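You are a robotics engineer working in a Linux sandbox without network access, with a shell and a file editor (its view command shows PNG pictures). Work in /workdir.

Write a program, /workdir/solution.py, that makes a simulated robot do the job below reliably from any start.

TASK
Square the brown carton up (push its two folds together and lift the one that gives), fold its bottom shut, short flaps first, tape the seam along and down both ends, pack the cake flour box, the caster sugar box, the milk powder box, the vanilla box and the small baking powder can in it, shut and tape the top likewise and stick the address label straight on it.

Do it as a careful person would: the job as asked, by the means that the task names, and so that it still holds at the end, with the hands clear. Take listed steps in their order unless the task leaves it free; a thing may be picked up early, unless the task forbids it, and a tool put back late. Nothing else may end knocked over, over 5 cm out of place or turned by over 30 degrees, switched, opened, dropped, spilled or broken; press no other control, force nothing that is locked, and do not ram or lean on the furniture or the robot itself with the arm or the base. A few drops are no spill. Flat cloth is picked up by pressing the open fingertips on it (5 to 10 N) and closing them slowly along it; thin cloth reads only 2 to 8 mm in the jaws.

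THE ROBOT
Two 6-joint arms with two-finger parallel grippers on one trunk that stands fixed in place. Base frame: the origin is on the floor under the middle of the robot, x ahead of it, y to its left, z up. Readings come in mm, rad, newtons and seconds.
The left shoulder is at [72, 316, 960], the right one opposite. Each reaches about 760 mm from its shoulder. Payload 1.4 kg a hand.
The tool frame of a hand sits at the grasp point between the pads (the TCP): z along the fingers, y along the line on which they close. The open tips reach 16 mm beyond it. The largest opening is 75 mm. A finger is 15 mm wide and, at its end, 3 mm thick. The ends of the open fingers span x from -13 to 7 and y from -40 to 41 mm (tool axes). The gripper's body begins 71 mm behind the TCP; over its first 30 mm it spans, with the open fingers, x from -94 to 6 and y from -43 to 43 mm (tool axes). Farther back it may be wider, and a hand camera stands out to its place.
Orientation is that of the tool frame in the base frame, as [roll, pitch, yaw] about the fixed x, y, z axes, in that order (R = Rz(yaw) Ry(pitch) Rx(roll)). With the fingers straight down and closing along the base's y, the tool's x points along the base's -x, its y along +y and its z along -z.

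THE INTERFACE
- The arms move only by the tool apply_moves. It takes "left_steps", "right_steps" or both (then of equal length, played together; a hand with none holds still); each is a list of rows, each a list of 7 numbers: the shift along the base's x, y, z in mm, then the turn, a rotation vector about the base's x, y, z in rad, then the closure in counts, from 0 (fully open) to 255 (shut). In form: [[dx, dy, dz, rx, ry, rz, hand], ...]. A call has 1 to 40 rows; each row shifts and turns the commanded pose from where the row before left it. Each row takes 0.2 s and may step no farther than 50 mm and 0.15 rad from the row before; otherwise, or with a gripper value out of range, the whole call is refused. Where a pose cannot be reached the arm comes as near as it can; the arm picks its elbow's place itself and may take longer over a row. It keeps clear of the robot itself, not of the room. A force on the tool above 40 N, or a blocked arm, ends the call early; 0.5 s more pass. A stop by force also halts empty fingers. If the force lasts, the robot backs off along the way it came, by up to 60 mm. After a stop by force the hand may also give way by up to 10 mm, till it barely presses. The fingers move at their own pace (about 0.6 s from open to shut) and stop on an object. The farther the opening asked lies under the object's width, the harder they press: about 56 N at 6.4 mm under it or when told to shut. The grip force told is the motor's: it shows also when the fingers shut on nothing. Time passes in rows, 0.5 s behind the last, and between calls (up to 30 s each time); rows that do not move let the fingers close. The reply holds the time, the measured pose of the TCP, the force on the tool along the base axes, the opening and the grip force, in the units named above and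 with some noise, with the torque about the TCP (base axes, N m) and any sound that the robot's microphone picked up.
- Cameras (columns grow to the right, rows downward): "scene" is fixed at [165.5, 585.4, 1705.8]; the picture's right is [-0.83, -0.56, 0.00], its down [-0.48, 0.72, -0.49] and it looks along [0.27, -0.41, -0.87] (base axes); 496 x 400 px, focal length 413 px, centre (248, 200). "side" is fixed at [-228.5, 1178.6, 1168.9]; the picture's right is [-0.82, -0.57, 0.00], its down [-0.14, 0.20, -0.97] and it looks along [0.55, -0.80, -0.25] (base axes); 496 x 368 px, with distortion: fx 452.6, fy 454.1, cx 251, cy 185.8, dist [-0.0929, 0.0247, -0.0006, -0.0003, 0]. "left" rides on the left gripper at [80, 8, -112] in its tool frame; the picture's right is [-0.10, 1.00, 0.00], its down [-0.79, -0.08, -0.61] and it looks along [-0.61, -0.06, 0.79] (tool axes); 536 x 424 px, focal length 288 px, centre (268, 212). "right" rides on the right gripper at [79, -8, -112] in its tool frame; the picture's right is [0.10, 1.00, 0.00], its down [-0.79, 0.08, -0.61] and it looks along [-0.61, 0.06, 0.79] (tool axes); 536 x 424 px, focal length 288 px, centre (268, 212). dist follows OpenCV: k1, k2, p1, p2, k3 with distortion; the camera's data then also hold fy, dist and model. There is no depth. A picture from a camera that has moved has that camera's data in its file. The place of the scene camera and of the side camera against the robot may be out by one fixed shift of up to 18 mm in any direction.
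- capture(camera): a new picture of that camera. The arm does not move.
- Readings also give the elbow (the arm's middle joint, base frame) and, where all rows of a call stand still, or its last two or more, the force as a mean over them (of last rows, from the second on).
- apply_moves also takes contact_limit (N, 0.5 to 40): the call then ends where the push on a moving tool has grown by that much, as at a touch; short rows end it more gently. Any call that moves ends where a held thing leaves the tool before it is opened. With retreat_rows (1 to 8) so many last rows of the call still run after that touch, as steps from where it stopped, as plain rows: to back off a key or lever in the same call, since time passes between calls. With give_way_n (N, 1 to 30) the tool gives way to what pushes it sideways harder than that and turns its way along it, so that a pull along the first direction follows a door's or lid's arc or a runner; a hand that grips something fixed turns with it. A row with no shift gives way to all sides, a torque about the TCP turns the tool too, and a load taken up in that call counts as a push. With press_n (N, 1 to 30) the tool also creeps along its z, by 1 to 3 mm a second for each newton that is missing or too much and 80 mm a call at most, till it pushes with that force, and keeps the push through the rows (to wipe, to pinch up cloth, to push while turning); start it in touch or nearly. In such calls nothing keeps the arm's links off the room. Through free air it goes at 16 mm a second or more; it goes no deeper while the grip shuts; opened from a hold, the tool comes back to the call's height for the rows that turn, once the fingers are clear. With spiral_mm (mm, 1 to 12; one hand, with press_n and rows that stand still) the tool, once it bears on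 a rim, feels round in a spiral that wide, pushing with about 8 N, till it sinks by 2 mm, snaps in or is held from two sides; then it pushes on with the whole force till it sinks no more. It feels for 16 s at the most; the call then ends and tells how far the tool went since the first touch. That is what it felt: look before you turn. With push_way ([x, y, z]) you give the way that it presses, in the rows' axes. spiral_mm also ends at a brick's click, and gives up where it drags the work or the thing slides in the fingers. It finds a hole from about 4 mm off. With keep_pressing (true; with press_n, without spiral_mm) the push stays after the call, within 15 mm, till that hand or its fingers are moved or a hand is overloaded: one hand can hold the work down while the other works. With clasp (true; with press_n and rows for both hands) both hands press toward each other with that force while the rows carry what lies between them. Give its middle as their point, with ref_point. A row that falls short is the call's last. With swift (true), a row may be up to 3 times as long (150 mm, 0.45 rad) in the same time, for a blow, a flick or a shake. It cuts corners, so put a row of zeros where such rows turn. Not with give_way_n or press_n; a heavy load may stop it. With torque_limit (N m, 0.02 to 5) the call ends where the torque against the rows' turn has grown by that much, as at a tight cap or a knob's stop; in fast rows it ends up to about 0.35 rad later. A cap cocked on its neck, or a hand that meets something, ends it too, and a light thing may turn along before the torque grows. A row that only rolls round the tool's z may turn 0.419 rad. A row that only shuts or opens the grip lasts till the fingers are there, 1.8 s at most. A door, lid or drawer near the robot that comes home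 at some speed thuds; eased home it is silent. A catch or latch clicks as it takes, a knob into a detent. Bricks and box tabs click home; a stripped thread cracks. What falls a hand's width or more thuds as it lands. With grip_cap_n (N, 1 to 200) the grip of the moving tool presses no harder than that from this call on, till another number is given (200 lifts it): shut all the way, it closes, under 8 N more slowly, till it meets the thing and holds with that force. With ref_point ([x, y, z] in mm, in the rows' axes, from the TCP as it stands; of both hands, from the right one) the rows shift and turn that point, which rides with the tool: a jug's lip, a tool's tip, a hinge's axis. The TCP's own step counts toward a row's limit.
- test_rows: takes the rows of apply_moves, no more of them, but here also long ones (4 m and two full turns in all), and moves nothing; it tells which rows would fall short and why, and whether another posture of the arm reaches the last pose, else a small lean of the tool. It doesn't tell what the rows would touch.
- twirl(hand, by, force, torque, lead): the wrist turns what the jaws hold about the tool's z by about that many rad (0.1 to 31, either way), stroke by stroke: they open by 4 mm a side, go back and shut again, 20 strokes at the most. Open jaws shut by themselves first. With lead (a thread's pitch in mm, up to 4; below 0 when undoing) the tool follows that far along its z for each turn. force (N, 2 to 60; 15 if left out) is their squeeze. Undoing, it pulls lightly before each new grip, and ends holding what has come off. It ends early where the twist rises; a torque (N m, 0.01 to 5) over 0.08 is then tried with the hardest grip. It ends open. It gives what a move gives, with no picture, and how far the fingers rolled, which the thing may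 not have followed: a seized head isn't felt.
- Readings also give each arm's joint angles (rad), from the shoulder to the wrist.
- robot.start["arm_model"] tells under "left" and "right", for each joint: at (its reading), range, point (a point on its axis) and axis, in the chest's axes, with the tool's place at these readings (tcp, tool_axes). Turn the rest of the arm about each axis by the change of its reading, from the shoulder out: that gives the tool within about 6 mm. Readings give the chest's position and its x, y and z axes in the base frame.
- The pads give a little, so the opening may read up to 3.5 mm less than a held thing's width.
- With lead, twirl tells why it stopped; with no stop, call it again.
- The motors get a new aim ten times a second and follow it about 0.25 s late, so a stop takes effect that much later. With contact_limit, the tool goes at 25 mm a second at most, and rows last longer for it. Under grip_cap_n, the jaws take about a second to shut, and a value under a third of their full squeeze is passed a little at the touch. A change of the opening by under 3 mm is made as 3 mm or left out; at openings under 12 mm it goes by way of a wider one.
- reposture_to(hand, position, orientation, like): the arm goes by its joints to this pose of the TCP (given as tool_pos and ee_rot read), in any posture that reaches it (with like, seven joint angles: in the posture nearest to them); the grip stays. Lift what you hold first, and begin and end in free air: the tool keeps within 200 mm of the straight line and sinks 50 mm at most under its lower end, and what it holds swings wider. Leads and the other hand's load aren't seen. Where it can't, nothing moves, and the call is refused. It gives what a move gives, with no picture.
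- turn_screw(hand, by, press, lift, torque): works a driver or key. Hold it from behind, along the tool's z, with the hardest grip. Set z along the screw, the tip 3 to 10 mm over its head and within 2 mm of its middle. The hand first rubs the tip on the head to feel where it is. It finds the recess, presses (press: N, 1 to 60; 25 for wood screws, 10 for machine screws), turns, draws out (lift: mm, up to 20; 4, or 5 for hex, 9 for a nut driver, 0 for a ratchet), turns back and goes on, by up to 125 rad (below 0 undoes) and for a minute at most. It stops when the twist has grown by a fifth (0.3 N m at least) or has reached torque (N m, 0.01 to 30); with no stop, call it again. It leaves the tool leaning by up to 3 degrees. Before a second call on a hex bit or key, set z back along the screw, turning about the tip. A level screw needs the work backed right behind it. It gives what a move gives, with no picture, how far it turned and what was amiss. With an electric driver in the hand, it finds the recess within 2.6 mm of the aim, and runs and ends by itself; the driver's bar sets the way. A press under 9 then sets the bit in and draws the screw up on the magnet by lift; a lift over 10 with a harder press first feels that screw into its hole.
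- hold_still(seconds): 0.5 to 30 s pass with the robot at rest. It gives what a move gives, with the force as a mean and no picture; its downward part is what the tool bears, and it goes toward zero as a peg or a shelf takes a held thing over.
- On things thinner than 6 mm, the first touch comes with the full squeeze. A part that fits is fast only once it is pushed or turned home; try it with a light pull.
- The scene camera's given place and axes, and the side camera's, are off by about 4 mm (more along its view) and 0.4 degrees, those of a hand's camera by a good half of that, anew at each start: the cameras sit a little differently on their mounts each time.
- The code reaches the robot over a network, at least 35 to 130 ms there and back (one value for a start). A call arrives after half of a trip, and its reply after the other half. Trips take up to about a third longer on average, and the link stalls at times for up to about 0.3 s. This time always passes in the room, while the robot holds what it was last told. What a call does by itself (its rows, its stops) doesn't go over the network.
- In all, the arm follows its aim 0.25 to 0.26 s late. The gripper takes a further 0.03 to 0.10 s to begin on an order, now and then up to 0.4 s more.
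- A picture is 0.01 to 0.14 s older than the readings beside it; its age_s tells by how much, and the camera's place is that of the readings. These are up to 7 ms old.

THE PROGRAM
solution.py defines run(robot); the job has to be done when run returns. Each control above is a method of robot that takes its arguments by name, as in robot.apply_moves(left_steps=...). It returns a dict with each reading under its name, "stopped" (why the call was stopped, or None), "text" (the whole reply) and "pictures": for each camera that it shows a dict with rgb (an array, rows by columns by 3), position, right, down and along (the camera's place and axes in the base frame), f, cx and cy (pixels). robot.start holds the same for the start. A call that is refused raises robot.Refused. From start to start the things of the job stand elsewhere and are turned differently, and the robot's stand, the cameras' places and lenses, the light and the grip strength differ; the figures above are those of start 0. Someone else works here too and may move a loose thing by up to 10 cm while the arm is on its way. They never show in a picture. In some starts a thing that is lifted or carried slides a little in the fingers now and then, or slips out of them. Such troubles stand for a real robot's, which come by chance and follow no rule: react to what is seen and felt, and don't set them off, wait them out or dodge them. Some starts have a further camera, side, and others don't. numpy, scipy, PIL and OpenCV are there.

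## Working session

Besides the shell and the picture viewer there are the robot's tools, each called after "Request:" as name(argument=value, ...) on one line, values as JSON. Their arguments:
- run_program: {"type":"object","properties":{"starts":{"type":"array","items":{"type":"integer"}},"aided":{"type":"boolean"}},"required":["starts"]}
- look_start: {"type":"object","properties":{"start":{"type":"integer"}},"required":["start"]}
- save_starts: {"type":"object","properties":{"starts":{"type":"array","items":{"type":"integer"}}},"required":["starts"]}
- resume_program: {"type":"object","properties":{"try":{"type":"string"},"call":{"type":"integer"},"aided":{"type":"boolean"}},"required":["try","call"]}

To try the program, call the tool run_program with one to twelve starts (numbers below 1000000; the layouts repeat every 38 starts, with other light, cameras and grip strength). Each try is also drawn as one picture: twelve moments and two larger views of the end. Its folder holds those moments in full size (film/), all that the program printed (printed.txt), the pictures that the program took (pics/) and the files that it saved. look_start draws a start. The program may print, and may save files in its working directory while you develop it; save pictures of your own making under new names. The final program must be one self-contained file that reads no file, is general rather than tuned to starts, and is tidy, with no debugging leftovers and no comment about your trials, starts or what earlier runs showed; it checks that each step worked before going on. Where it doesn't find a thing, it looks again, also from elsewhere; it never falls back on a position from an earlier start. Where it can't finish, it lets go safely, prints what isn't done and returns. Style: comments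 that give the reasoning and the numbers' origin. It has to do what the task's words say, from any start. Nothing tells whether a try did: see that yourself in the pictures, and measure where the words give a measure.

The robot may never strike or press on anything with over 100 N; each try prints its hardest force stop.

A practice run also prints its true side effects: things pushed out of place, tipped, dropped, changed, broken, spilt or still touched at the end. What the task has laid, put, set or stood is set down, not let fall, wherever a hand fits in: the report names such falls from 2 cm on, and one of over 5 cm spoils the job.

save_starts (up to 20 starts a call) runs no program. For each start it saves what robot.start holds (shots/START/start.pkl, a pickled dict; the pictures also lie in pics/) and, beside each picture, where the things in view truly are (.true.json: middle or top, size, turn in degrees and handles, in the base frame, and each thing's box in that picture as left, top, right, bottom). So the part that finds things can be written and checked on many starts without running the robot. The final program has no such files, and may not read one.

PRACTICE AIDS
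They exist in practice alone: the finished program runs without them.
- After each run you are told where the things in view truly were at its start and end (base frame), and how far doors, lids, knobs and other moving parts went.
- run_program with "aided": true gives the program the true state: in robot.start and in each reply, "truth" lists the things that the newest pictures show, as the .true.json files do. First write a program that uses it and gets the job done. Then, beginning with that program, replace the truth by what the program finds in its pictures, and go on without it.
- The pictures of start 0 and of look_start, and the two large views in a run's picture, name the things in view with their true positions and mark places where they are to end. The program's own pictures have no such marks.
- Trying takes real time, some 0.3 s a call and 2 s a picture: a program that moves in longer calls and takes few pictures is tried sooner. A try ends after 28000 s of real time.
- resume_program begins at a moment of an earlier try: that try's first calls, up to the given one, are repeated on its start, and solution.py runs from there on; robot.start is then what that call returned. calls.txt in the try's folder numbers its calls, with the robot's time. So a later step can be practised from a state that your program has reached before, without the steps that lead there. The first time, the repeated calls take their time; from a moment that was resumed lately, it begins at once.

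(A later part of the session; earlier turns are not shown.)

```bash
cd /workdir && cat src/l_pack.py src/z_run.py
```

```text
# ----------------------------------------------------------------------------------------------
# Packing. The hand is 200 mm long with its camera, so the flaps are first bent out of its way.
# ----------------------------------------------------------------------------------------------
def spreading(carton, hand, tilt, angle, gap=0.0, height=0.0, force=0.0):
    """The left fingertip inside the far flap, the right one inside the near flap."""
    wall = FAR if hand == LEFT else NEAR
    (crease, way, _), inward = carton.flap(wall, angle), -carton.wall(wall)[1]
    R = rot(cross(Z, inward), -10) @ from_the_end(hand, carton.along, tilt)
    return *touching(crease + 52 * way + gap * inward + height * Z, inward, R), -force * inward


def spreading_work(hand):
    places = (0, 15, 45), (-22, 0, 0)
    return Work(lambda carton, tilt: [{hand: spreading(carton, hand, tilt, *place)} for place in places], (33, 40))


def splaying(carton, tilts, angle, gap=0.0, height=0.0, force=0.0):
    """Each fingertip inside its short flap."""
    return {hand: (*shifted(short_flap_splay(carton, hand, angle, tilt, gap), height * Z), force * carton.flap(hand, angle)[2])
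            for hand, tilt in zip(SIDE, tilts)}


SPREAD = {hand: spreading_work(hand) for hand in SIDE}
SPLAY = Work(lambda carton, *tilts: [splaying(carton, tilts, 0, 20, 45), splaying(carton, tilts, -52)], (12, 24), (26, 38, 14))
OPENING = [*SPREAD.values(), SPLAY]


def spread_long_flaps(job):
    """Leaning in ever so little, they would jam the short flaps."""
    arrange(job, SPREAD.values(), [SPLAY, *packing(job, SLOTS)])
    carton, tilts = job.carton, {hand: job.choose(SPREAD[hand])[0] for hand in SIDE}

    def stage(angle, *more):
        return {hand: spreading(carton, hand, tilts[hand], angle, *more) for hand in SIDE}

    for arm in job.arm.values():
        arm.grip, arm.touch = SHUT, TIP
    job.approach({hand: pose[:2] for hand, pose in stage(None, 15, 45).items()})
    job.lead_both(stage(None, 15), stage(None, 6), stage(-22, 0, 0, 6), speed=60, wait=2)
    job.pause(CREEP / 2)
    job.lead_both(stage(None, 4), stage(None, 8, 45), speed=70)
    job.locate(CARTON, carton.folded(near=-8, far=-8))
    require(max(job.carton.flaps[UP, NEAR], job.carton.flaps[UP, FAR]) < 1, "a long flap still leans in")


def splay_short_flaps(job):
    """To their stop at 45 degrees, from where they come back to 35. That takes some 6 N."""
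    arrange(job, [SPLAY], packing(job, SLOTS))
    carton = job.carton
    stage, first = partial(splaying, carton, job.choose(SPLAY)), min(carton.flaps[UP, hand] for hand in SIDE)
    job.approach({hand: pose[:2] for hand, pose in stage(None, 20, 45).items()})
    pushes = [stage(first + share * (-52 - first), force=7 * share) for share in np.linspace(0.2, 1, 5)]
    job.lead_both(stage(None, 16), stage(None), *pushes, speed=70, wait=2)
    job.pause(CREEP / 2)
    job.lead_both(stage(-40, force=2), stage(-25), stage(-25, 25, 30), speed=90)
    job.locate(CARTON, carton.folded(left=-34, right=-34))
    require(max(job.carton.flaps[UP, hand] for hand in SIDE) < -14, "a short flap is still in the way")


# Where the goods go, in this order: along the seam, away from the robot, and over the carton's floor.
# The boxes lie lengthwise in two rows with room for a finger between them; the can stands on the flour.
# The long boxes go to the left end, for there the hand's camera must stay back from the flap.
SLOTS = {FLOUR: (46, 36, 0), SUGAR: (46, -37, 0), MILK: (-47, -40, 0), VANILLA: (-59, 40, 0), CAN: (20, 38, 40)}
GOODS_GRIP = 16     # N: twenty times the heaviest box's weight, and gentle on card


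def size_of(name):
    return GOODS[name].bulk[0].size


def slot(carton, name, lean=0.0):
    """A good in its place; leant, its top tips toward the carton's middle and it stands on its inner edge."""
    (along, away, height), size = SLOTS[name], size_of(name)
    middle = carton.p + along * carton.along + away * carton.away + (height + size[2] / 2 + CARD - HIGH / 2) * Z
    edge, tip = np.sign(away) * size[1] / 2 * carton.away + size[2] / 2 * Z, rot(carton.along, -np.sign(away) * lean)
    return GOODS[name].at(middle - edge + tip @ edge, tip @ np.column_stack([carton.along, -carton.away, Z]))


def goods_grasp(good, pitch, offset, depth=17.0):
    """Across the good's width, the tips so deep; pitched, so that the hand's body rises clear of the right flap."""
    return good.p + good.R @ vec(offset, 0, good.bulk[0].size[2] / 2 + 16 - depth), good.R @ rot(Y, pitch) @ frame(-Z, x=X)


def lowering(carton, name, lean, grasp, heights):
    """The hand so high over a good's place. At the top, the wrist's range asks for a pitch of 25 degrees."""
    good, heights = slot(carton, name, lean), np.minimum(heights, 185 - SLOTS[name][2])
    (p, R), more = goods_grasp(good, *grasp), max(25 - grasp[0], 0)
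    return [(p + height * good.R[:, 2], rot(good.R[:, 1], more * max(height - 25, 0) / 160) @ R) for height in heights]


# The grasps, as pitch and offset, with which the hand's camera clears the left flap and its fingers the right one.
GRASPS = {FLOUR: ((0, -11), (5, -22), (10, -30)), SUGAR: ((0, -11), (5, -20), (10, -28)),
          MILK: ((25, 0), (20, 14), (15, 22), (30, -8)), VANILLA: ((25, 11), (30, 4), (20, 22)), CAN: ((10, 0), (0, 0), (15, 0))}


def picking(good, pitch, offset, turn, cant, righted):
    """Poses at a good, and before and over it.

    Canted sideways, the hand reaches farther; righted from its pitch, it clears the robot. The good tips into line later.
    """
    good = good.changed(vec(0, 0, 0, 0, 0, turn))
    pose, tip = goods_grasp(good, pitch - righted, offset), rot(good.R[:, 0], cant)
    grasp = with_point(pose[0] + pose[1] @ TIP, tip @ pose[1])
    return grasp, shifted(grasp, 32 * tip[:, 2]), shifted(grasp, 42 * tip[:, 2] + 15 * Z)


def best_picking(job, name, grasp, beside):
    """The room that is left at best, and for that the spare opening of the jaws and how the hand is turned."""
    def room(spare, *turns):
        stages = [{LEFT: pose, **beside} for pose in picking(job.things[name], *grasp, *turns)]
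        return min(EASY, job.ease(stages, (name, "tray", "table"), size_of(name)[1] + spare))

    choices = product((22, 14), range(0, 360, 20 if name == CAN else 180), (0, -7, 7, -14, 14, -20, 20), {0, grasp[0]})
    return max(((room(*choice), *choice) for choice in choices), key=lambda c: c[0] + (c[1] - abs(c[3])) / 4 - c[4] / 3)


def packing(job, names):
    """Lowering these goods into the carton, and fetching them from beside its splayed flaps."""
    def works(name):
        poses = picking(job.things[name], *GRASPS[name][0], *best_picking(job, name, GRASPS[name][0], {})[2:])
        return (Work(lambda carton, grasp: [{LEFT: pose} for pose in lowering(carton, name, 12, grasp, (0, 80, 185))],
                     GRASPS[name]),
                Work(lambda carton: [{LEFT: pose, CARTON: carton.folded(left=-38, near=-10, far=-10)} for pose in poses],
                     touches=(*GOODS, "tray", "table", "robot"), slack=np.inf))

    return [work for name in names for work in works(name)]


def way_in(job, name):
    """The lean, the grasp's pitch and offset, and the picking that keep the hand farthest from all else."""
    # Flaps and walls are thickened outward, so that a finger that pokes through one shows as deep in it.
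    panels = job.carton.boxes()
    boxes = [Box(panel.p + 38 * panel.R[:, 1], panel.R, panel.size + 76 * Y) for panel in panels[:4] + panels[8:]]
    boxes += [box for packed in job.packed for box in slot(job.carton, packed).boxes()]
    pickings = {grasp: best_picking(job, name, grasp, {CARTON: job.carton}) for grasp in GRASPS[name]}

    def score(lean, grasp):
        poses = lowering(job.carton, name, lean, grasp, (0, 25, 50, 80, 110, 185))
        gap = min(gaps(arm_balls(LEFT, joints_for(LEFT, *pose)[0], size_of(name)[1] + 6), boxes).min() for pose in poses[:-1])
        reach = min(job.arm[LEFT].room(pose) for pose in poses)
        room, *_, righted = pickings[grasp]
        return min(gap, 8) + 2 * min(room, ENOUGH) + 300 * min(reach, 0.05) - 0.05 * lean - 0.1 * (abs(grasp[1]) + righted)

    lean, grasp = max(product((8, 11, 14), pickings), key=lambda choice: score(*choice))
    return lean, *grasp, *pickings[grasp][1:]


def has_good(job, name):
    return abs(job.arm[LEFT].width + 1 - size_of(name)[1]) < 4


def let_go_of(job, name):
    arm, wider = job.arm[LEFT], jaws(max(size_of(name)[1] + 9, job.arm[LEFT].width + 6))
    arm.held, arm.load = None, (0.0, 0 * Z)
    job.grip({LEFT: wider}, wait=3)
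    job.grip({LEFT: wider}, wait=1, grip_cap_n=200)


def stow(job, name, lean, grasp):
    job.bring(LEFT, lambda carton: lowering(carton, name, lean, grasp, [185])[0])
    require(has_good(job, name), "it slipped out of the fingers")
    # A hand that stops short has set the good on its neighbour: there is room toward the right end.
    for along in (0, -9):
        low, down = (shifted(pose, along * job.carton.along) for pose in lowering(job.carton, name, lean, grasp, (42, -1)))
        job.lead(LEFT, low, speed=90, wait=1)
        job.settle(LEFT, tries=1)
        job.lead(LEFT, down, speed=40, wait=1)
        if job.arm[LEFT].pose()[0][2] < down[0][2] + 13:
            break


def note_packed(job, name):
    job.packed.append(name)
    job.forget(name)


def look_inside(job, name):
    """Look down into the carton, along its seam: for the good in its place, then anywhere.

    The walls hide much of it, so a low merit will do; an empty place gives up to 0.22, and the whole floor 0.32.
    """
    carton, views = job.carton, []
    swing = azimuth(carton.along) - job.bearing(LEFT, carton.p)
    for more, far, turns, least in ((0, 24, range(-12, 13, 4), 0.27), (-15, 150, range(0, 180, 10), 0.36)):
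        views += job.pictures(carton.p - 20 * Z, [LEFT], swing + more, 340, 65)
        good, sure = found(slot(carton, name), views, bulk_of(job.things, name), grid(far, far, 6), turns)
        if sure >= least and carton.encloses(good.p):
            return note_packed(job, name)


def pack(job, name):
    waiting = [other for other in SLOTS if other not in job.packed]
    arrange(job, packing(job, [name]), packing(job, waiting[1:]))
    arm, size, good = job.arm[LEFT], size_of(name), job.things[name]
    lean, pitch, offset, spare, turn, cant, righted = way_in(job, name)
    grasp, before, over = picking(good, pitch, offset, turn, cant, righted)
    depth = 17 + size[1] / 2 * sind(abs(cant))
    held = Box(*hold_of(good, goods_grasp(good, pitch - righted, offset, depth)), size)
    arm.grip, arm.touch = jaws(size[1] + spare), 0 * Z
    job.approach({LEFT: over}, name)
    job.lead(LEFT, before, wait=1)
    job.settle(LEFT, tries=2)
    job.lead(LEFT, grasp, speed=60, wait=1)
    try:
        job.grip({LEFT: SHUT}, wait=6, grip_cap_n=GOODS_GRIP)
        require(has_good(job, name), "the fingers missed it")
        # The goods weigh about as much as water does, less two fifths.
        arm.held, arm.load = np.column_stack([held.corners(), np.full(8, 4)]), (size.prod() / 170000, held.p)
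        del job.room.things[name]
        job.lead(LEFT, before, over, speed=100)
        stow(job, name, lean, (pitch, offset, depth))
        require(has_good(job, name), "it slipped out of the fingers")
    except Trouble:
        if has_good(job, name):
            job.withdraw()
            job.travel({LEFT: over})
            job.lead(LEFT, before, grasp, speed=60, wait=2)
        elif arm.held is not None:
            good = job.under_hand(LEFT, good, (held.p, held.R))
        let_go_of(job, name)
        job.note(name, good)
        raise
    let_go_of(job, name)
    job.note(name, slot(job.carton, name))
    job.lead(LEFT, *lowering(job.carton, name, lean, (pitch, offset, depth), [175]), speed=100)
    require(job.locate(CARTON).encloses(job.things[name].p), "it was set down beside the carton")
    note_packed(job, name)


def pack_goods(job):
    def look_for(name):
        good = job.things[name]
        if job.locate(CARTON).encloses(good.p, 40):
            look_inside(job, name)
        if name not in job.packed:
            neighbours = [other for other in ("tray", *SLOTS) if other != name and other not in job.packed]
            if job.carton.encloses(job.locate_with(neighbours, name, good, good.changed(vec(0, 0, 0, 0, 0, 90)), hands=[LEFT]).p):
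                note_packed(job, name)

    job.attempt("spread the long flaps", lambda: spread_long_flaps(job))
    job.attempt("splay the short flaps", lambda: splay_short_flaps(job))
    for name in SLOTS:
        job.attempt(f"pack the {name}", lambda: pack(job, name), lambda: look_for(name), lambda: name in job.packed)
# ----------------------------------------------------------------------------------------------
# The job from beginning to end.
# ----------------------------------------------------------------------------------------------
def get_gun_ready(job):
    move_gun(job, "turn the tape gun", lambda: gun_resting_place(job))


def erect_carton(job):
    job.attempt("square the carton up", lambda: square_up(job), lambda: find_lying(job, job.carton.skew),
                lambda: is_square(job.carton), tries=7)


def stand_carton(job):
    lay = job.carton
    job.attempt("stand the carton up", lambda: carry(job, [], shutting(job)),
                lambda: job.locate(CARTON, job.carton, lay), lambda: job.carton.stands)


def shut_bottom(job):
    fold_shut(job, 166)


def tape_bottom(job):
    tape_seam(job, [CLASP])


def set_upright(job):
    job.attempt("turn the carton over", lambda: turn_over(job), lambda: find_rolled(job), lambda: UP not in job.carton.taped)


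def shut_top(job):
    fold_shut(job, 140)


def tape_top(job):
    tape_seam(job, [])


def put_gun_back(job):
    move_gun(job, "put the tape gun back", lambda: job.gun_home)


STEPS = [("finding the things", look_round), ("readying the tape gun", get_gun_ready), ("squaring the carton up", erect_carton),
         ("standing it up", stand_carton), ("folding the bottom shut", shut_bottom), ("taping the bottom", tape_bottom),
         ("turning the carton over", set_upright), ("packing", pack_goods), ("folding the top shut", shut_top),
         ("taping the top", tape_top), ("sticking the label on", stick_label), ("putting the tape gun back", put_gun_back)]


def run(robot):
    job = Job(robot)
    for k, (_, step) in enumerate(STEPS):
        try:
            step(job)
        except Trouble as trouble:
            print(f"Stopped: {trouble}. Not done: {', '.join(name for name, _ in STEPS[k:])}.")
            break
    job.withdraw()
    with suppress(Trouble):
        job.travel(PARKED)
```

```bash
cd /workdir && cat src/c_sight.py src/d_carton.py
```

```text
# ----------------------------------------------------------------------------------------------
# Seeing: a thing of known shape is laid over the pictures so that its edges fall on theirs.
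# ----------------------------------------------------------------------------------------------
# The twelve edges of a unit cube: their ends, and the normals of the two faces that meet there.
CUBE_FACES = np.array([[a * u, b * v] for u, v in ((Y, Z), (Z, X), (X, Y)) for a, b in product((-1, 1), repeat=2)])
CUBE_ENDS = np.array([[(u + v + s * cross(u, v)) / 2 for s in (-1, 1)] for u, v in CUBE_FACES])
SURE = 0.45    # of a fit's merit, which runs from 0 to 1; chance gives up to 0.4 or so


def box_edges(boxes):
    return (np.vstack([box.p + (CUBE_ENDS * box.size) @ box.R.T for box in boxes] + [np.zeros((0, 2, 3))]),
            np.vstack([CUBE_FACES @ box.R.T for box in boxes] + [np.zeros((0, 2, 3))]))


def ring_edges(middle, radius, facing):
    """A level circle as edges of some 6 mm; facing is 1 for a top's rim and -1 for a foot's."""
    count = int(radius)
    angles = np.linspace(0, 2 * np.pi, count + 1)
    out = np.column_stack([np.cos(angles), np.sin(angles), 0 * angles])
    rim = middle + radius / np.cos(np.pi / count) * out
    return np.stack([rim[:-1], rim[1:]], 1), np.stack([(out[:-1] + out[1:]) / 2, np.tile(facing * Z, (count, 1))], 1)


class Thing:
    """A rigid thing. In its own axes: boxes and rings that show as edges, and boxes for its bulk.

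    A coloured one has paint: its hue (degrees), its least saturation, and points that show them.
    """

    paint = None
    spread = (10, 10, 3, 0, 0, 6)    # how far a first guess of its figures (see changed) may be off
    faintest = SURE                  # the merit that will do for the best fit of a wide search from several sides

    def __init__(self, p, parts=(), rings=(), bulk=None, paint=None):
        self.p, self.R, self.parts, self.bulk, self.paint = vec(*p), np.eye(3), parts, bulk or parts, paint
        self.own_edges = [np.vstack(rows) for rows in zip(box_edges(parts), *(ring_edges(*ring) for ring in rings))]

    pose = property(lambda self: (self.p, self.R))

    def but(self, **changes):
        other = copy(self)
        vars(other).update(changes)
        return other

    def at(self, p, R):
        return self.but(p=p, R=R)

    def changed(self, by):
        """Shifted by the first three figures (mm) and turned by the next three (degrees)."""
        return self.at(self.p + by[:3], turned(np.radians(by[3:6])) @ self.R)

    def placed(self, boxes):
        return [Box(self.p + self.R @ box.p, self.R @ box.R, box.size) for box in boxes]

    def boxes(self):
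        return self.placed(self.bulk)

    def solids(self):
        return self.placed(self.parts)

    def edges(self):
        return self.p + self.own_edges[0] @ self.R.T, self.own_edges[1] @ self.R.T

    def variants(self):
        return [self]

    def matched(self, views, others):
        return fitted(self, self.spread, views, others)

    def refined(self, views, corrected, others):
        return self, corrected


def crossed(starts, ends, boxes):
    """Which of the straight lines from starts to ends touch one of the boxes."""
    if not boxes:
        return np.zeros(len(starts), bool)
    axes, half = np.array([box.R for box in boxes]), np.array([box.size for box in boxes])[:, None] / 2
    start, way = (starts - np.array([box.p for box in boxes])[:, None]) @ axes, (ends - starts) @ axes + 1e-9
    low, high = (-half - start) / way, (half - start) / way
    enter, leave = np.minimum(low, high).max(2), np.maximum(low, high).min(2)
    return ((enter < leave) & (leave > 0) & (enter < 1)).any(0)


class Spots:
    """Points along a thing's edges, step mm apart, but for edges that lie flush with another face."""

    def __init__(self, thing, step=8.0, only=None):
        ends, faces = thing.edges()
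        counts = np.round(np.linalg.norm(ends[:, 1] - ends[:, 0], axis=1) / step + 0.05).astype(int)
        counts = np.maximum(counts, np.linalg.norm(ends[:, 1] - ends[:, 0], axis=1) > 5)
        if only is not None:
            counts *= np.isin(np.arange(len(counts)), only)
        edge = np.repeat(np.arange(len(counts)), counts)
        share = (np.arange(len(edge)) - (np.cumsum(counts) - counts)[edge] + 0.5) / counts[edge]
        points, self.solids = ends[edge, 0] + share[:, None] * (ends[edge, 1] - ends[edge, 0]), thing.solids()
        beyond = [points + 1.2 * faces[edge, k] - 0.6 * faces[edge, 1 - k] for k in (0, 1)]
        kept = ~(crossed(beyond[0], beyond[0], self.solids) | crossed(beyond[1], beyond[1], self.solids))
        self.edge, self.share, self.points, self.faces = edge[kept], share[kept, None], points[kept], faces[edge[kept]]
        self.along = ends[self.edge, 1] - ends[self.edge, 0]
        self.along /= np.linalg.norm(self.along, axis=1, keepdims=True)

    def on(self, thing):
        """The same points, on the thing as changed."""
        ends = thing.edges()[0][self.edge]
        return ends[:, 0] + self.share * (ends[:, 1] - ends[:, 0])

    def unhidden(self, view, others):
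        facing = np.einsum("nki,ni->nk", self.faces, view.p - self.points).max(1) > 0
        return facing & ~crossed(self.points + 0.4 * self.faces.sum(1), view.p, self.solids + others)

    def seen(self, view, others):
        """The numbers of the points that a picture shows, their pixels, and the edges' normals there."""
        pixels = view.project(self.points)
        which = np.flatnonzero(view.shows(pixels) & self.unhidden(view, others))
        along = view.project(self.points[which] + self.along[which]) - pixels[which]
        return which, pixels[which], along[:, ::-1] * [-1, 1] / (np.linalg.norm(along, axis=1, keepdims=True) + 1e-9)


def edge_strength(gradients, normals):
    """How clear an edge with these normals is (0 to 1); the table's grain makes about 0.02 a pixel."""
    x, y = normals[..., :1], normals[..., 1:]
    across, along = gradients[..., :3] * x + gradients[..., 3:] * y, gradients[..., 3:] * x - gradients[..., :3] * y
    steep = np.maximum(np.linalg.norm(across, axis=-1) - 1.5 * np.linalg.norm(along, axis=-1), 0)
    return steep / (steep + 0.035)


def nearest_edges(view, pixels, normals, reach):
    """For each pixel, how far along its normal the likeliest edge within about reach lies, and its strength."""
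    offsets = np.arange(-np.ceil(2 * reach) - 1, np.ceil(2 * reach) + 1.1, 0.5 if reach < 2 else 1)
    lines, along = pixels[:, None] + offsets[:, None] * normals[:, None], normals[:, None, ::-1] * [-1, 1]
    strength = edge_strength(sum(view.gradients_at(lines + k * along) for k in (-2, 0, 2)) / 3, normals[:, None])
    before, here, after = strength[:, :-2], strength[:, 1:-1], strength[:, 2:]
    peaks = here * (here >= before) * (here > after)
    best = np.arange(len(pixels)), (peaks * np.exp(-0.5 * (offsets[1:-1] / reach) ** 2)).argmax(1)
    between_steps = (after - before)[best] / np.maximum(2 * (2 * here - before - after)[best], 1e-6)
    return offsets[1:-1][best[1]] + np.clip(between_steps, -0.5, 0.5) * (offsets[1] - offsets[0]), peaks[best]


def support(thing, views, others, only=None, reach=1.2):
    """The summed strength of the pictures' edges that lie on the thing's, and the number of points seen."""
    spots, total, count = Spots(thing, only=only), 0.0, 0
    for view in views:
        _, pixels, normals = spots.seen(view, others)
        if len(pixels):
            offset, strength = nearest_edges(view, pixels, normals, reach)
            total, count = total + strength @ np.exp(-0.5 * (offset / reach) ** 2), count + len(pixels)
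    return total, count


def edge_equations(thing, free, views, others, reach):
    """Normal matrix and gradient of the edges' misfit, over the thing's free figures and the cameras' poses."""
    spots, count = Spots(thing), int(free.sum())
    slopes = np.stack([spots.on(thing.changed(0.1 * one)) - spots.points for one in np.eye(len(free))[free]], 2) / 0.1
    matrix, gradient = np.zeros((count + 6 * len(views),) * 2), np.zeros(count + 6 * len(views))
    for i, view in enumerate(views):
        which, pixels, normals = spots.seen(view, others)
        if len(which):
            offset, strength = nearest_edges(view, pixels, normals, reach)
            by_point, by_camera = (np.einsum("nk,nki->ni", normals, s) for s in pixel_slopes(view, spots.points[which]))
            rows = np.hstack([np.einsum("ni,nij->nj", by_point, slopes[which]), by_camera])
            weight = strength / (1 + (offset / reach) ** 2) / reach ** 2
            mine = np.r_[:count, count + 6 * i:count + 6 * i + 6]
            matrix[np.ix_(mine, mine)] += rows.T * weight @ rows
            gradient[mine] -= rows.T @ (weight * offset)
    return matrix, gradient


def fitted(thing, spread, views, others, reaches=(4, 3, 3, 2, 2, 1.5, 1.2, 1, 1)):
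    """The thing moved onto the edges, and the pictures' poses with the play that this shows.

    spread tells by how much each of the thing's figures may be off.
    """
    spread = np.asarray(spread, float)
    free, views = spread > 0, [copy(view) for view in views]
    stiffness = block_diag(np.diag(spread[free] ** -2), *(np.linalg.inv(view.doubt) for view in views))
    moved, count = np.zeros(len(stiffness)), int(free.sum())
    for reach in reaches:
        matrix, gradient = edge_equations(thing, free, views, others, reach)
        step = -np.linalg.solve(matrix + stiffness, gradient + stiffness @ moved)
        moved += step
        thing = thing.changed(np.eye(len(free))[free].T @ step[:count])
        for view, own in zip(views, step[count:].reshape(-1, 6)):
            view.p, view.R = view.p + own[:3], turned(own[3:]) @ view.R
    return thing, views


# For a thing close to a hand, seen by its camera: what counts is its place relative to the hand.
ON_HAND, CLOSE_REACHES = np.diag(np.repeat([0.3, 0.001], 3) ** 2), (8, 6, 4, 3, 3, 2, 2, 1.5, 1.2, 1)


def paint_shown(thing, view, shifts=np.zeros((1, 3))):
    """For each shift, how far the picture has the thing's colour where it would then be (0 to 1)."""
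    if thing.paint is None:
        return np.zeros(len(shifts))
    hue, saturation, points = thing.paint
    return view.coloured(view.project(thing.p + points @ thing.R.T + shifts[:, None]), hue, saturation).mean(1)


def likeliest(thing, views, shifts, turns, count):
    """The best few, with their scores, of all places that a thing takes by these shifts and turns (degrees) about the upright."""
    scores, seen = np.zeros((2, len(turns), len(shifts)))
    for k, turn in enumerate(turns):
        turned_thing = thing.changed(vec(0, 0, 0, 0, 0, turn))
        spots = Spots(turned_thing, 14.0)
        for view in views:
            which = spots.unhidden(view, [])
            pixels = view.project(spots.points[which] + shifts[:, None])
            middle = spots.points[which] + shifts.mean(0)
            along = view.project(middle + spots.along[which]) - view.project(middle)
            scores[k] += view.near_edges(pixels, np.arctan2(along[:, 1], along[:, 0])).sum(1)
            scores[k] += 0.6 * len(middle) * paint_shown(turned_thing, view, shifts)
            seen[k] += view.shows(pixels).sum(1)
    # Else clutter that is in many pictures would outscore the thing where it is in few.
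    scores /= seen + len(spots.points)
    found = []
    for _ in range(count):
        k, j = np.unravel_index(scores.argmax(), scores.shape)
        found.append((scores[k, j], thing.changed(np.r_[shifts[j], 0, 0, turns[k]])))
        scores[np.ix_(np.abs(turns - turns[k]) < 7, np.linalg.norm(shifts - shifts[j], axis=1) < 14)] = -np.inf
    return found


def grid(ahead, across, step):
    """Level shifts of up to so many mm ahead or back, and to either side."""
    return np.array(list(product(*(step * np.arange(-int(far / step), int(far / step) + 1) for far in (ahead, across)), [0.0])))


def merit(thing, views, others):
    """How well the pictures bear a thing out; little in view counts as little."""
    total, seen = np.transpose([support(thing, [view], others) for view in views])
    colour = seen @ [paint_shown(thing, view)[0] for view in views]
    return (total.sum() if thing.paint is None else 0.6 * total.sum() + 0.7 * colour) / (seen.sum() + 15)


def found(thing, views, others, shifts, turns, count=3):
    """The best fit from among the likeliest places, and its merit."""
    guesses = [guess for variant in thing.variants()
               for guess in likeliest(variant, views, shifts, np.asarray(turns, float), count)]
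    fits = [guess.matched(views, others) for _, guess in sorted(guesses, key=lambda pair: -pair[0])[:count]]
    best, corrected = max(fits, key=lambda fit: merit(*fit, others))
    best, corrected = best.refined(views, corrected, others)
    return best, merit(best, corrected, others)


def stays(thing, views, others):
    """Whether a thing is still in its place.

    Shifted along its edges it keeps much of its merit, so other places are tried too.
    """
    here, shifts = merit(*fitted(thing, (2, 2, 2, 0, 0, 1), views, others), others), grid(104, 104, 8)
    if not 0.18 < here < SURE:
        return here >= SURE
    guesses = likeliest(thing, views, shifts[np.linalg.norm(shifts, axis=1) > 15], vec(-6, 0, 6), 2)
    fits = [fitted(guess, (5, 5, 2, 0, 0, 3), views, others, (4, 3, 2, 1.5, 1.2, 1)) for _, guess in guesses]
    return all(merit(*fit, others) < here + 0.04 or np.linalg.norm(fit[0].p - thing.p) < 13 for fit in fits)
# ----------------------------------------------------------------------------------------------
# The carton: four walls round a parallelogram, and eight flaps. Sizes as measured in pictures.
# ----------------------------------------------------------------------------------------------
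LONG, WIDE, HIGH, FLAP, CARD = 220.0, 150.0, 101.0, 75.0, 3.5
UP, DOWN = 1, -1
NEAR, FAR = "near", "far"
WALLS = (LEFT, RIGHT, NEAR, FAR)
OUTWARD = {LEFT: 1, RIGHT: -1, NEAR: 1, FAR: -1}
OPPOSITE = {**OTHER, NEAR: FAR, FAR: NEAR}
FLAPS = list(product((UP, DOWN), WALLS))


class Carton(Thing):
    """Middle p, and axes R: along the seam to the left, toward the robot, and up to the end being worked on.

    skew is the angle by which the end walls have risen from flat (90 degrees: square), and flaps
    holds how far each (end, wall) flap is folded in (90 degrees: shut). taped names the ends that are.
    """

    faintest = 0.37    # once it is shut, half of its edges lie between faces of the same shade

    def __init__(self, p, R, skew=90.0):
        self.p, self.R, self.skew, self.flaps, self.taped = p, R, skew, dict.fromkeys(FLAPS, 0.0), ()

    along = property(lambda self: unit(self.R[:, 0] * [1, 1, 0]))
    away = property(lambda self: cross(self.along, Z))
    stands = property(lambda self: abs(self.R[2, 2]) > 0.5)
    # Short flaps that are folded in keep the walls square; without them the carton shears at a touch.
    firm = property(lambda self: any(min(self.flaps[end, hand] for hand in SIDE) > 45 for end in (UP, DOWN)))
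    top = property(lambda self: self.p + (HIGH / 2 + CARD) * Z)

    def changed(self, by):
        """As for any thing; further figures change the skew and then the flaps' angles."""
        by = np.pad(by, (0, 15 - len(by)))
        return super().changed(by).but(skew=self.skew + by[6],
                                       flaps={key: self.flaps[key] + more for key, more in zip(FLAPS, by[7:])})

    def folded(self, **angles):
        """With the named upper flaps at these angles."""
        return self.but(flaps={**self.flaps, **{(UP, wall): angle for wall, angle in angles.items()}})

    def put(self, x, y, heading):
        """Slid to this place, with the seam at this azimuth."""
        return self.at(vec(x, y, self.p[2]), rot(Z, heading - azimuth(self.along)) @ self.R)

    def resting(self, gap=0.0):
        """Raised or lowered till its lowest corner is this far over the table."""
        return self.at(self.p + (TABLE + gap - min(box.corners()[:, 2].min() for box in self.boxes())) * Z, self.R)

    def ends_swapped(self):
        """The same carton, with its sides named as after half a turn about the upright."""
        return self.but(R=self.R * [-1, -1, 1], flaps={(end, wall): self.flaps[end, OPPOSITE[wall]] for end, wall in FLAPS})

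    def faces_swapped(self):
        """The same carton, with its sides named as after half a turn about the seam."""
        return self.but(R=self.R * [1, -1, -1], skew=180 - self.skew, taped=tuple(-end for end in self.taped),
                        flaps={(end, wall): self.flaps[-end, wall if wall in SIDE else OPPOSITE[wall]] for end, wall in FLAPS})

    def encloses(self, p, margin=0.0):
        return (np.abs((p - self.p) @ self.R)[:2] < vec(LONG, WIDE) / 2 + margin).all()

    def wall(self, name):
        """The middle of a wall's inner face, its outward normal, its direction and its width."""
        (along, toward, up), s = self.R.T, OUTWARD[name]
        across = toward * sind(self.skew) + along * cosd(self.skew)
        if name in SIDE:
            return self.p + s * LONG / 2 * along, s * cross(across, up), across, WIDE
        return self.p + s * WIDE / 2 * across, s * toward, along, LONG

    def flap(self, wall, angle=None, end=UP):
        """The middle of a flap's crease, the way from there to its free edge, and its outward normal."""
        angle = self.flaps[end, wall] if angle is None else angle
        (middle, out, _, _), up = self.wall(wall), end * self.R[:, 2]
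        # The short flaps' creases lie one card's thickness farther in, so that the long ones shut over them.
        crease = middle + (HIGH / 2 - CARD * (wall in SIDE)) * up
        return crease, up * cosd(angle) - out * sind(angle), out * cosd(angle) + up * sind(angle)

    def boxes(self):
        """The flaps in the order of FLAPS, then the walls."""
        panels = []
        for end, wall in FLAPS:
            crease, way, normal = self.flap(wall, end=end)
            width = WIDE - 2 * CARD if wall in SIDE else LONG
            panels.append(Box(crease + FLAP / 2 * way + CARD / 2 * normal, frame(way, y=normal), (width, CARD, FLAP)))
        for middle, out, _, width in map(self.wall, WALLS):
            panels.append(Box(middle + CARD / 2 * out, frame(self.R[:, 2], y=out), (width, CARD, HIGH)))
        return panels

    solids = boxes

    def edges(self):
        return box_edges(self.boxes())

    def variants(self):
        return [self.but(skew=self.skew + more) for more in ((0, -8, 8, -16, 16) if self.stands and not self.firm else (0,))]

    def matched(self, views, others):
        if not self.stands:
            return fitted(self, (10, 10, 2 + 4 * abs(sind(2 * self.skew)), 0, 0, 6, 0.1 * (self.skew - 2)), views, others)
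        return fitted(self, (8, 8, 2, 0, 0, 4, 5), views, others, (4, 3, 2, 1.5))

    def refined(self, views, corrected, others):
        """The card's two faces give twin edges, so the fit is also begun 6 mm off. Flaps spring back by
        amounts that differ, so each loose upper one is tried at all angles, with a bonus for the expected one."""
        if not self.stands:
            return self, corrected
        starts = (self.changed(np.r_[6 * way, 0, 0, 0]) for way in (self.along, self.away, -self.along, -self.away))
        carton, corrected = max([(self, corrected), *(start.matched(views, others) for start in starts)],
                                key=lambda fit: merit(*fit, others))
        for k, wall in enumerate(() if UP in self.taped else WALLS):
            def score(angle):
                total, seen = support(carton.folded(**{wall: angle}), corrected, others, range(12 * k, 12 * k + 12), 2.0)
                return total - 0.33 * seen + 8 * (abs(angle - self.flaps[UP, wall]) < 12)
            carton = carton.folded(**{wall: max(np.arange(-68, 105, 4.0), key=score)})
        flaps = [(4 if end == UP else 2) * (end not in self.taped) for end, _ in FLAPS]
        return fitted(carton, (5, 5, 2, 0.7, 0.7, 3, 4, *flaps), views, others, (3, 2, 2, 1.5, 1.2, 1))
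```

```bash
cd /workdir && cat src/b_robot.py
```

```text
# ----------------------------------------------------------------------------------------------
# Moving the soft arms to true poses.
# ----------------------------------------------------------------------------------------------
# A joint comes to rest this far behind its command, and farther for each N m that it bears; and it
# sags by so much whichever way it came (rad, fitted to some 400 free moves).
FRICTION_LAG, LAG_BY_LOAD = np.radians([[0.39, 0.52, 0.31, 0.74, 0.65, 0.74], [0, 0.07, 0.13, 0.33, 0.6, 0.5]])
JOINT_SAG = np.radians([0, 0.13, 0.2, 0.1, 0, 0])
# Motor torque for each radian of lag (N m), from the lag under known loads.
STIFFNESS = vec(80, 80, 80, 10, 10, 10)
# Give of the gears between a motor and its link (rad for each N m), from bundle-adjusted pictures.
GEAR_GIVE = np.radians([0.04, 0.04, 0.04, 0.35, 0.8, 0.5])
OPEN, SHUT = 0, 255


def jaws(width):
    """The closure in counts for an opening in mm."""
    return int(round(255 * (1 - np.clip(width, 0, 75) / 75)))


class Arm:
    """What is known of one arm: how its true joints differ from the read ones, and its command."""

    def __init__(self, hand, reading):
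        self.hand = hand
        self.offset = np.zeros(6)    # true minus read joint angles, found from pictures
        self.give = GEAR_GIVE.copy()
        self.mount = np.zeros(6)     # error of the camera's stated place (mm) and turn (rad), tool axes
        self.bias = np.zeros(6)      # lag that friction and load don't explain, learnt at the place of work
        self.way = np.zeros(6)       # the direction in which each joint moved last
        self.load = (0.0, np.zeros(3))    # weight (N) in the hand and its centre in tool axes
        self.held = None             # its shape, as balls in tool axes
        self.push = np.zeros(3)      # force (N) that it is to exert
        self.touch = vec(-3, 0, 16)  # the point, in tool axes, with which it does so
        self.grip = jaws(reading[hand + "_grip_width"])
        self.read(reading)
        self.command = self.read_pose
        self.astray = False          # whether the robot has changed the command to one that it does not tell
        self.aim = self.pose()

    def read(self, reading):
        h = self.hand
        self.read_pose = (vec(*reading[h + "_tool_pos"]), Rotation.from_euler("xyz", reading[h + "_ee_rot"]).as_matrix())
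        self.q = joints_for(h, *self.read_pose)[0]
        self.force = vec(*reading.get(h + "_mean force", reading[h + "_contact_force"]))
        self.width = reading[h + "_grip_width"]

    def load_torque(self, q):
        return torques(self.hand, q, -self.load[0] * Z, self.load[1]) - torques(self.hand, q, self.push, self.touch)

    def true_minus_read(self, q):
        return self.offset + self.give * (own_weight(self.hand, q) + self.load_torque(q))

    def pose(self):
        """The true pose of the tool."""
        return pose_at(self.hand, self.q + self.true_minus_read(self.q))

    def point(self, in_tool):
        p, R = self.pose()
        return p + R @ in_tool

    def reading_for(self, pose):
        """The joint readings at which the tool truly has this pose."""
        q = joints_for(self.hand, *pose)[0]
        return q - self.true_minus_read(q)

    def room(self, pose):
        return joints_for(self.hand, *pose[:2], self.offset)[1]

    def balls(self, q=None):
        return arm_balls(self.hand, joints_for(self.hand, *self.aim)[0] if q is None else q, self.width, self.held)

    def command_for(self, q):
        """The pose to command for these joint readings."""
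        load = self.load_torque(q)
        friction = FRICTION_LAG + LAG_BY_LOAD * np.abs(own_weight(self.hand, q) + load)
        q = q + self.bias + self.way * friction - JOINT_SAG - load / STIFFNESS
        return pose_at(self.hand, np.clip(q, *(JOINT_RANGE + [0.01, -0.01]).T))


def row(a, b):
    """The row that leads from one command (point, axes, closure) to the next."""
    return [*map(float, b[0] - a[0]), *map(float, rotvec(b[1] @ a[1].T)), int(round(b[2]))]


def between(a, b, t):
    return a[0] + (b[0] - a[0]) * t, turned(rotvec(b[1] @ a[1].T) * t) @ a[1]


def distance(a, b):
    return max(np.linalg.norm(a[0] - b[0]), 250 * np.linalg.norm(rotvec(a[1] @ b[1].T)))


def spaced(way, count=None):
    """Evenly spaced postures along a way through joint space, some 30 mm apart unless a count is given."""
    gone = np.r_[0, np.cumsum(np.linalg.norm(np.diff(way, axis=0) * JOINT_LEVER, axis=1) + 1e-6)]
    at = np.linspace(0, gone[-1], 1 + (count or int(gone[-1] / 30) + 1))[1:]
    return np.column_stack([np.interp(at, gone, joint) for joint in np.transpose(way)])


class Robot:
    """Both arms, moved along true poses."""

    def __init__(self, link):
        self.link = link
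        self.arm = {hand: Arm(hand, link.start) for hand in SIDE}
        self.reading = link.start
        self.room = Room()
        self.heard = ""

    def call(self, control, **arguments):
        try:
            self.reading = control(**arguments)
        except self.link.Refused as refusal:
            for arm in self.arm.values():
                arm.aim = arm.pose()
            raise Trouble(f"the robot refused a move ({refusal})") from None
        for arm in self.arm.values():
            arm.read(self.reading)
        self.heard += "".join(re.findall("heard:.*", self.reading["text"]))

    def send(self, commands, **options):
        """Play up to 40 commands, each a row, for one hand or both."""
        rows = {hand + "_steps": list(map(row, [self.arm[hand].command, *steps], steps)) for hand, steps in commands.items()}
        self.call(self.link.apply_moves, **rows, **options)
        stopped, short = self.reading["stopped"], re.search(r"out of reach.*?row (\d+)", self.reading["text"])
        for hand, steps in commands.items():
            arm = self.arm[hand]
            if short:
                # The command then ends somewhere within the row that fell short.
                last = int(short[1])
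                arm.command, arm.aim, arm.astray = between(*[arm.command, *steps][last - 1:last + 1], 0.5), arm.pose(), True
            else:
                arm.command = steps[-1][:2]
            arm.grip = steps[-1][2]
        for arm in self.arm.values() if stopped else ():
            # The robot has then set both commands to the poses that it measured.
            arm.command, arm.aim, arm.push, arm.astray = arm.read_pose, arm.pose(), 0 * Z, True
        require(not stopped and not short, stopped or "a move fell short")

    def restate(self, arm):
        """Rows only add to the command; to know it again, give it outright, for the place where the hand is."""
        p, R = arm.command_for(arm.reading_for(arm.aim))
        self.call(self.link.reposture_to, hand=arm.hand, position=p.tolist(),
                  orientation=Rotation.from_matrix(R).as_euler("xyz").tolist(),
                  like=list(self.reading[arm.hand + "_joint angles"]))
        arm.command, arm.astray = (p, R), False

    def follow(self, paths, speed=150.0, wait=0, **options):
        """Lead the hands through their lists of waypoints (of equal length) in straight lines.

        A waypoint is a pose, to which the force that the hand is to exert and then its closure may
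        be added. speed is in mm/s, a radian of turn counting as 250 mm. wait rows stand still at the end.
        """
        points = {hand: [] for hand in paths}
        last = {hand: (*self.arm[hand].aim, self.arm[hand].push, self.arm[hand].grip) for hand in paths}
        for step in zip(*paths.values()):
            far = max(distance(point, last[hand]) for hand, point in zip(paths, step))
            count = max(1, int(np.ceil(far / min(0.2 * speed, 32.0) - 0.1)))
            for hand, point in zip(paths, step):
                a, b = last[hand], (*point, *last[hand][len(point):])
                points[hand] += [(*between(a, b, t), a[2] + (b[2] - a[2]) * t, a[3] + (b[3] - a[3]) * t)
                                 for t in np.arange(1, count + 1) / count]
                last[hand] = b
        for hand in paths:
            for point in points[hand]:
                if self.arm[hand].room(point[:2]) < -0.03:
                    raise Trouble(f"the {hand} arm cannot reach {np.round(point[0])}")
        commands = {}
        for hand in paths:
            arm = self.arm[hand]
            turning_point = arm.reading_for(arm.aim)
            commands[hand] = []
            for p, R, push, grip in points[hand] + points[hand][-1:] * wait:
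                arm.aim, arm.push = (p, R), push
                q = arm.reading_for(arm.aim)
                # The allowance for friction swings over as a joint turns back, within 0.4 degrees.
                arm.way = np.clip(arm.way + (q - turning_point) / 0.0035, -1, 1)
                turning_point = q
                commands[hand].append((*arm.command_for(q), grip))
        self.play(commands, **options)

    def play(self, commands, **options):
        """Send commanded poses (and closures), splitting steps over the limits of 50 mm and 0.15 rad."""
        steps = {hand: [self.arm[hand].command] for hand in commands}
        for ends in zip(*commands.values()):
            starts = [steps[hand][-1] for hand in commands]
            parts = int(max(max(np.linalg.norm(b[0] - a[0]) / 49, np.linalg.norm(rotvec(b[1] @ a[1].T)) / 0.148)
                            for a, b in zip(starts, ends))) + 1
            for hand, a, b in zip(commands, starts, ends):
                steps[hand] += [(*between(a, b, (k + 1) / parts), (*b, self.arm[hand].grip)[2]) for k in range(parts)]
        for first in range(1, max(map(len, steps.values())), 40):
            self.send({hand: steps[hand][first:first + 40] for hand in steps}, **options)

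    def lead(self, hand, *waypoints, **options):
        self.follow({hand: waypoints}, **options)

    def lead_both(self, *stages, **options):
        """Each stage holds a waypoint for either hand."""
        self.follow({hand: [stage[hand] for stage in stages] for hand in SIDE}, **options)

    def shift(self, hand, by, **options):
        self.lead(hand, shifted(self.arm[hand].aim, by), **options)

    def swing(self, goals, **options):
        """Turn all joints evenly to the goals, which keeps them within their ranges."""
        ways = {hand: np.linspace(*(joints_for(hand, *end)[0] for end in (self.arm[hand].aim, goal)), 7)[1:]
                for hand, goal in goals.items()}
        self.follow({hand: [pose_at(hand, q) for q in way] for hand, way in ways.items()}, **options)

    def travel(self, goals, speed=220.0, **options):
        """Take hands to their goals by free ways: together if they stay apart, else one after the other."""
        goals = {hand: goal for hand, goal in goals.items() if distance(goal, self.arm[hand].aim) > 0.5}
        for hand in goals:
            self.arm[hand].bias = np.zeros(6)
        if len(goals) == 2:
            ways = {hand: self.room.route(self.arm[hand], goal, None) for hand, goal in goals.items()}
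            count = max(len(spaced(way)) for way in ways.values())
            ways = {hand: spaced(way, count) for hand, way in ways.items()}
            apart = [apartness(self.arm[LEFT].balls(a), self.arm[RIGHT].balls(b)) for a, b in zip(ways[LEFT], ways[RIGHT])]
            if min(apart) >= min(35, apart[0] - 2, apart[-1] - 2):
                return self.follow({hand: [pose_at(hand, q) for q in way] for hand, way in ways.items()}, speed, **options)
        # The hand whose goal lies farther from the other hand goes first.
        for hand in sorted(goals, key=lambda h: -apartness(self.arm[h].balls(joints_for(h, *goals[h][:2])[0]),
                                                           self.arm[OTHER[h]].balls())):
            way = spaced(self.room.route(self.arm[hand], goals[hand], self.arm[OTHER[hand]].balls()))
            self.follow({hand: [pose_at(hand, q) for q in way]}, speed, **options)

    def settle(self, *hands, within=1.5, tries=3):
        """In free air: nudge the joints that friction has left off their aim."""
        for _ in range(tries):
            commands = {}
            for hand in hands:
                arm = self.arm[hand]
                p, R = arm.pose()
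                if max(np.linalg.norm(p - arm.aim[0]), 120 * np.linalg.norm(rotvec(R @ arm.aim[1].T))) < within:
                    continue
                q = arm.reading_for(arm.aim)
                error = q - arm.q
                off = np.abs(error) > np.radians([0.1, 0.12, 0.12, 0.25, 0.25, 0.4])
                onward = off & (error * arm.way > 0)
                arm.bias = np.clip(arm.bias + np.where(onward, 0.9 * error, 0.4 * error * off), -0.04, 0.04)
                arm.way = np.where(off & ~onward, 0.8 * np.sign(error), arm.way)
                commands[hand] = [arm.command_for(q)] * 2
            if not commands:
                return
            self.play(commands)

    def catch_up(self, hands, axes, within=3.0):
        """Under load the hands trail their aims: aim beyond by what is still missing along these axes."""
        arms = [self.arm[hand] for hand in hands]
        goals = [arm.aim[0] + arm.aim[1] @ arm.touch for arm in arms]
        for _ in range(2):
            missing = np.array([(goal - arm.point(arm.touch)) * axes for goal, arm in zip(goals, arms)])
            if np.linalg.norm(missing, axis=1).max() > within:
                self.follow({arm.hand: [shifted(arm.aim, by)] for arm, by in zip(arms, np.clip(0.8 * missing, -12, 12))},
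                            speed=30, wait=2)

    def relax(self):
        """Both hands at once stop pushing and stay where they are; one alone would let the other lunge."""
        self.lead_both({hand: (*arm.pose(), 0 * Z) for hand, arm in self.arm.items()}, speed=40, wait=1)

    def grip(self, closures, wait=2, **options):
        for hand, closure in closures.items():
            self.arm[hand].grip = closure
        self.play({hand: [self.arm[hand].command] * wait for hand in closures}, **options)

    def pause(self, seconds):
        self.link.hold_still(seconds=seconds)

    def look(self, hand):
        """A picture from a hand's camera, placed by the arm's true pose."""
        arm = self.arm[hand]
        view = View(self.link.capture(camera=hand)["pictures"][hand])
        p, R = arm.read_pose
        view.hand, view.q, view.torque = hand, arm.q, own_weight(hand, arm.q) + arm.load_torque(arm.q)
        view.on_tool = R.T @ (view.p - p), R.T @ view.R
        place(view, arm)
        other = self.arm[OTHER[hand]]
        view.free = clear_of_fingers(view.rgb.shape[:2], arm.width) & clear_of(view, other.balls() + [0, 0, 0, 14])
        if arm.held is not None:
            view.free &= clear_of(view, carried(arm.held, *arm.pose()))
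        return view


def place(view, arm, play=0.0):
    """Set a hand picture's pose from its joint readings; play is an extra turn of each joint."""
    p, R = pose_at(view.hand, view.q + arm.offset + arm.give * view.torque + play)
    view.p = p + R @ (view.on_tool[0] + arm.mount[:3])
    view.R = R @ turned(arm.mount[3:]) @ view.on_tool[1]
    # How far the camera may yet be shifted and turned: by the joints' play, and by 1 mm and 0.1 degrees more.
    by_play = camera_slopes(view)[0] * PLAY_SPREAD
    view.doubt = by_play @ by_play.T + np.diag(np.repeat([1, np.radians(0.1)], 3) ** 2)


def clear_of_fingers(shape, width):
    """Where a hand's picture is not hidden by its own gripper (outlines read off such pictures)."""
    hidden = np.zeros(shape, np.uint8)
    inward = 2.0 * (75 - width) / 2
    for side in (-1, 1):
        outline = [(76 - inward, 156), (58 - inward, 172), (58 - 1.3 * inward, 300), (250 - 2.2 * inward, 300)]
        cv2.fillConvexPoly(hidden, np.int32([(268 + side * u, v) for u, v in outline]), 1)
    return hidden == 0


def clear_of(view, balls):
    hidden = np.zeros(view.free.shape, np.uint8)
    for pixel, depth, radius in zip(view.project(balls[:, :3]), (balls[:, :3] - view.p) @ view.R[:, 2], balls[:, 3]):
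        if depth > radius + 20:
            cv2.circle(hidden, np.int32(pixel).tolist(), int(1.15 * view.f * radius / depth), 1, -1)
    return hidden == 0
```

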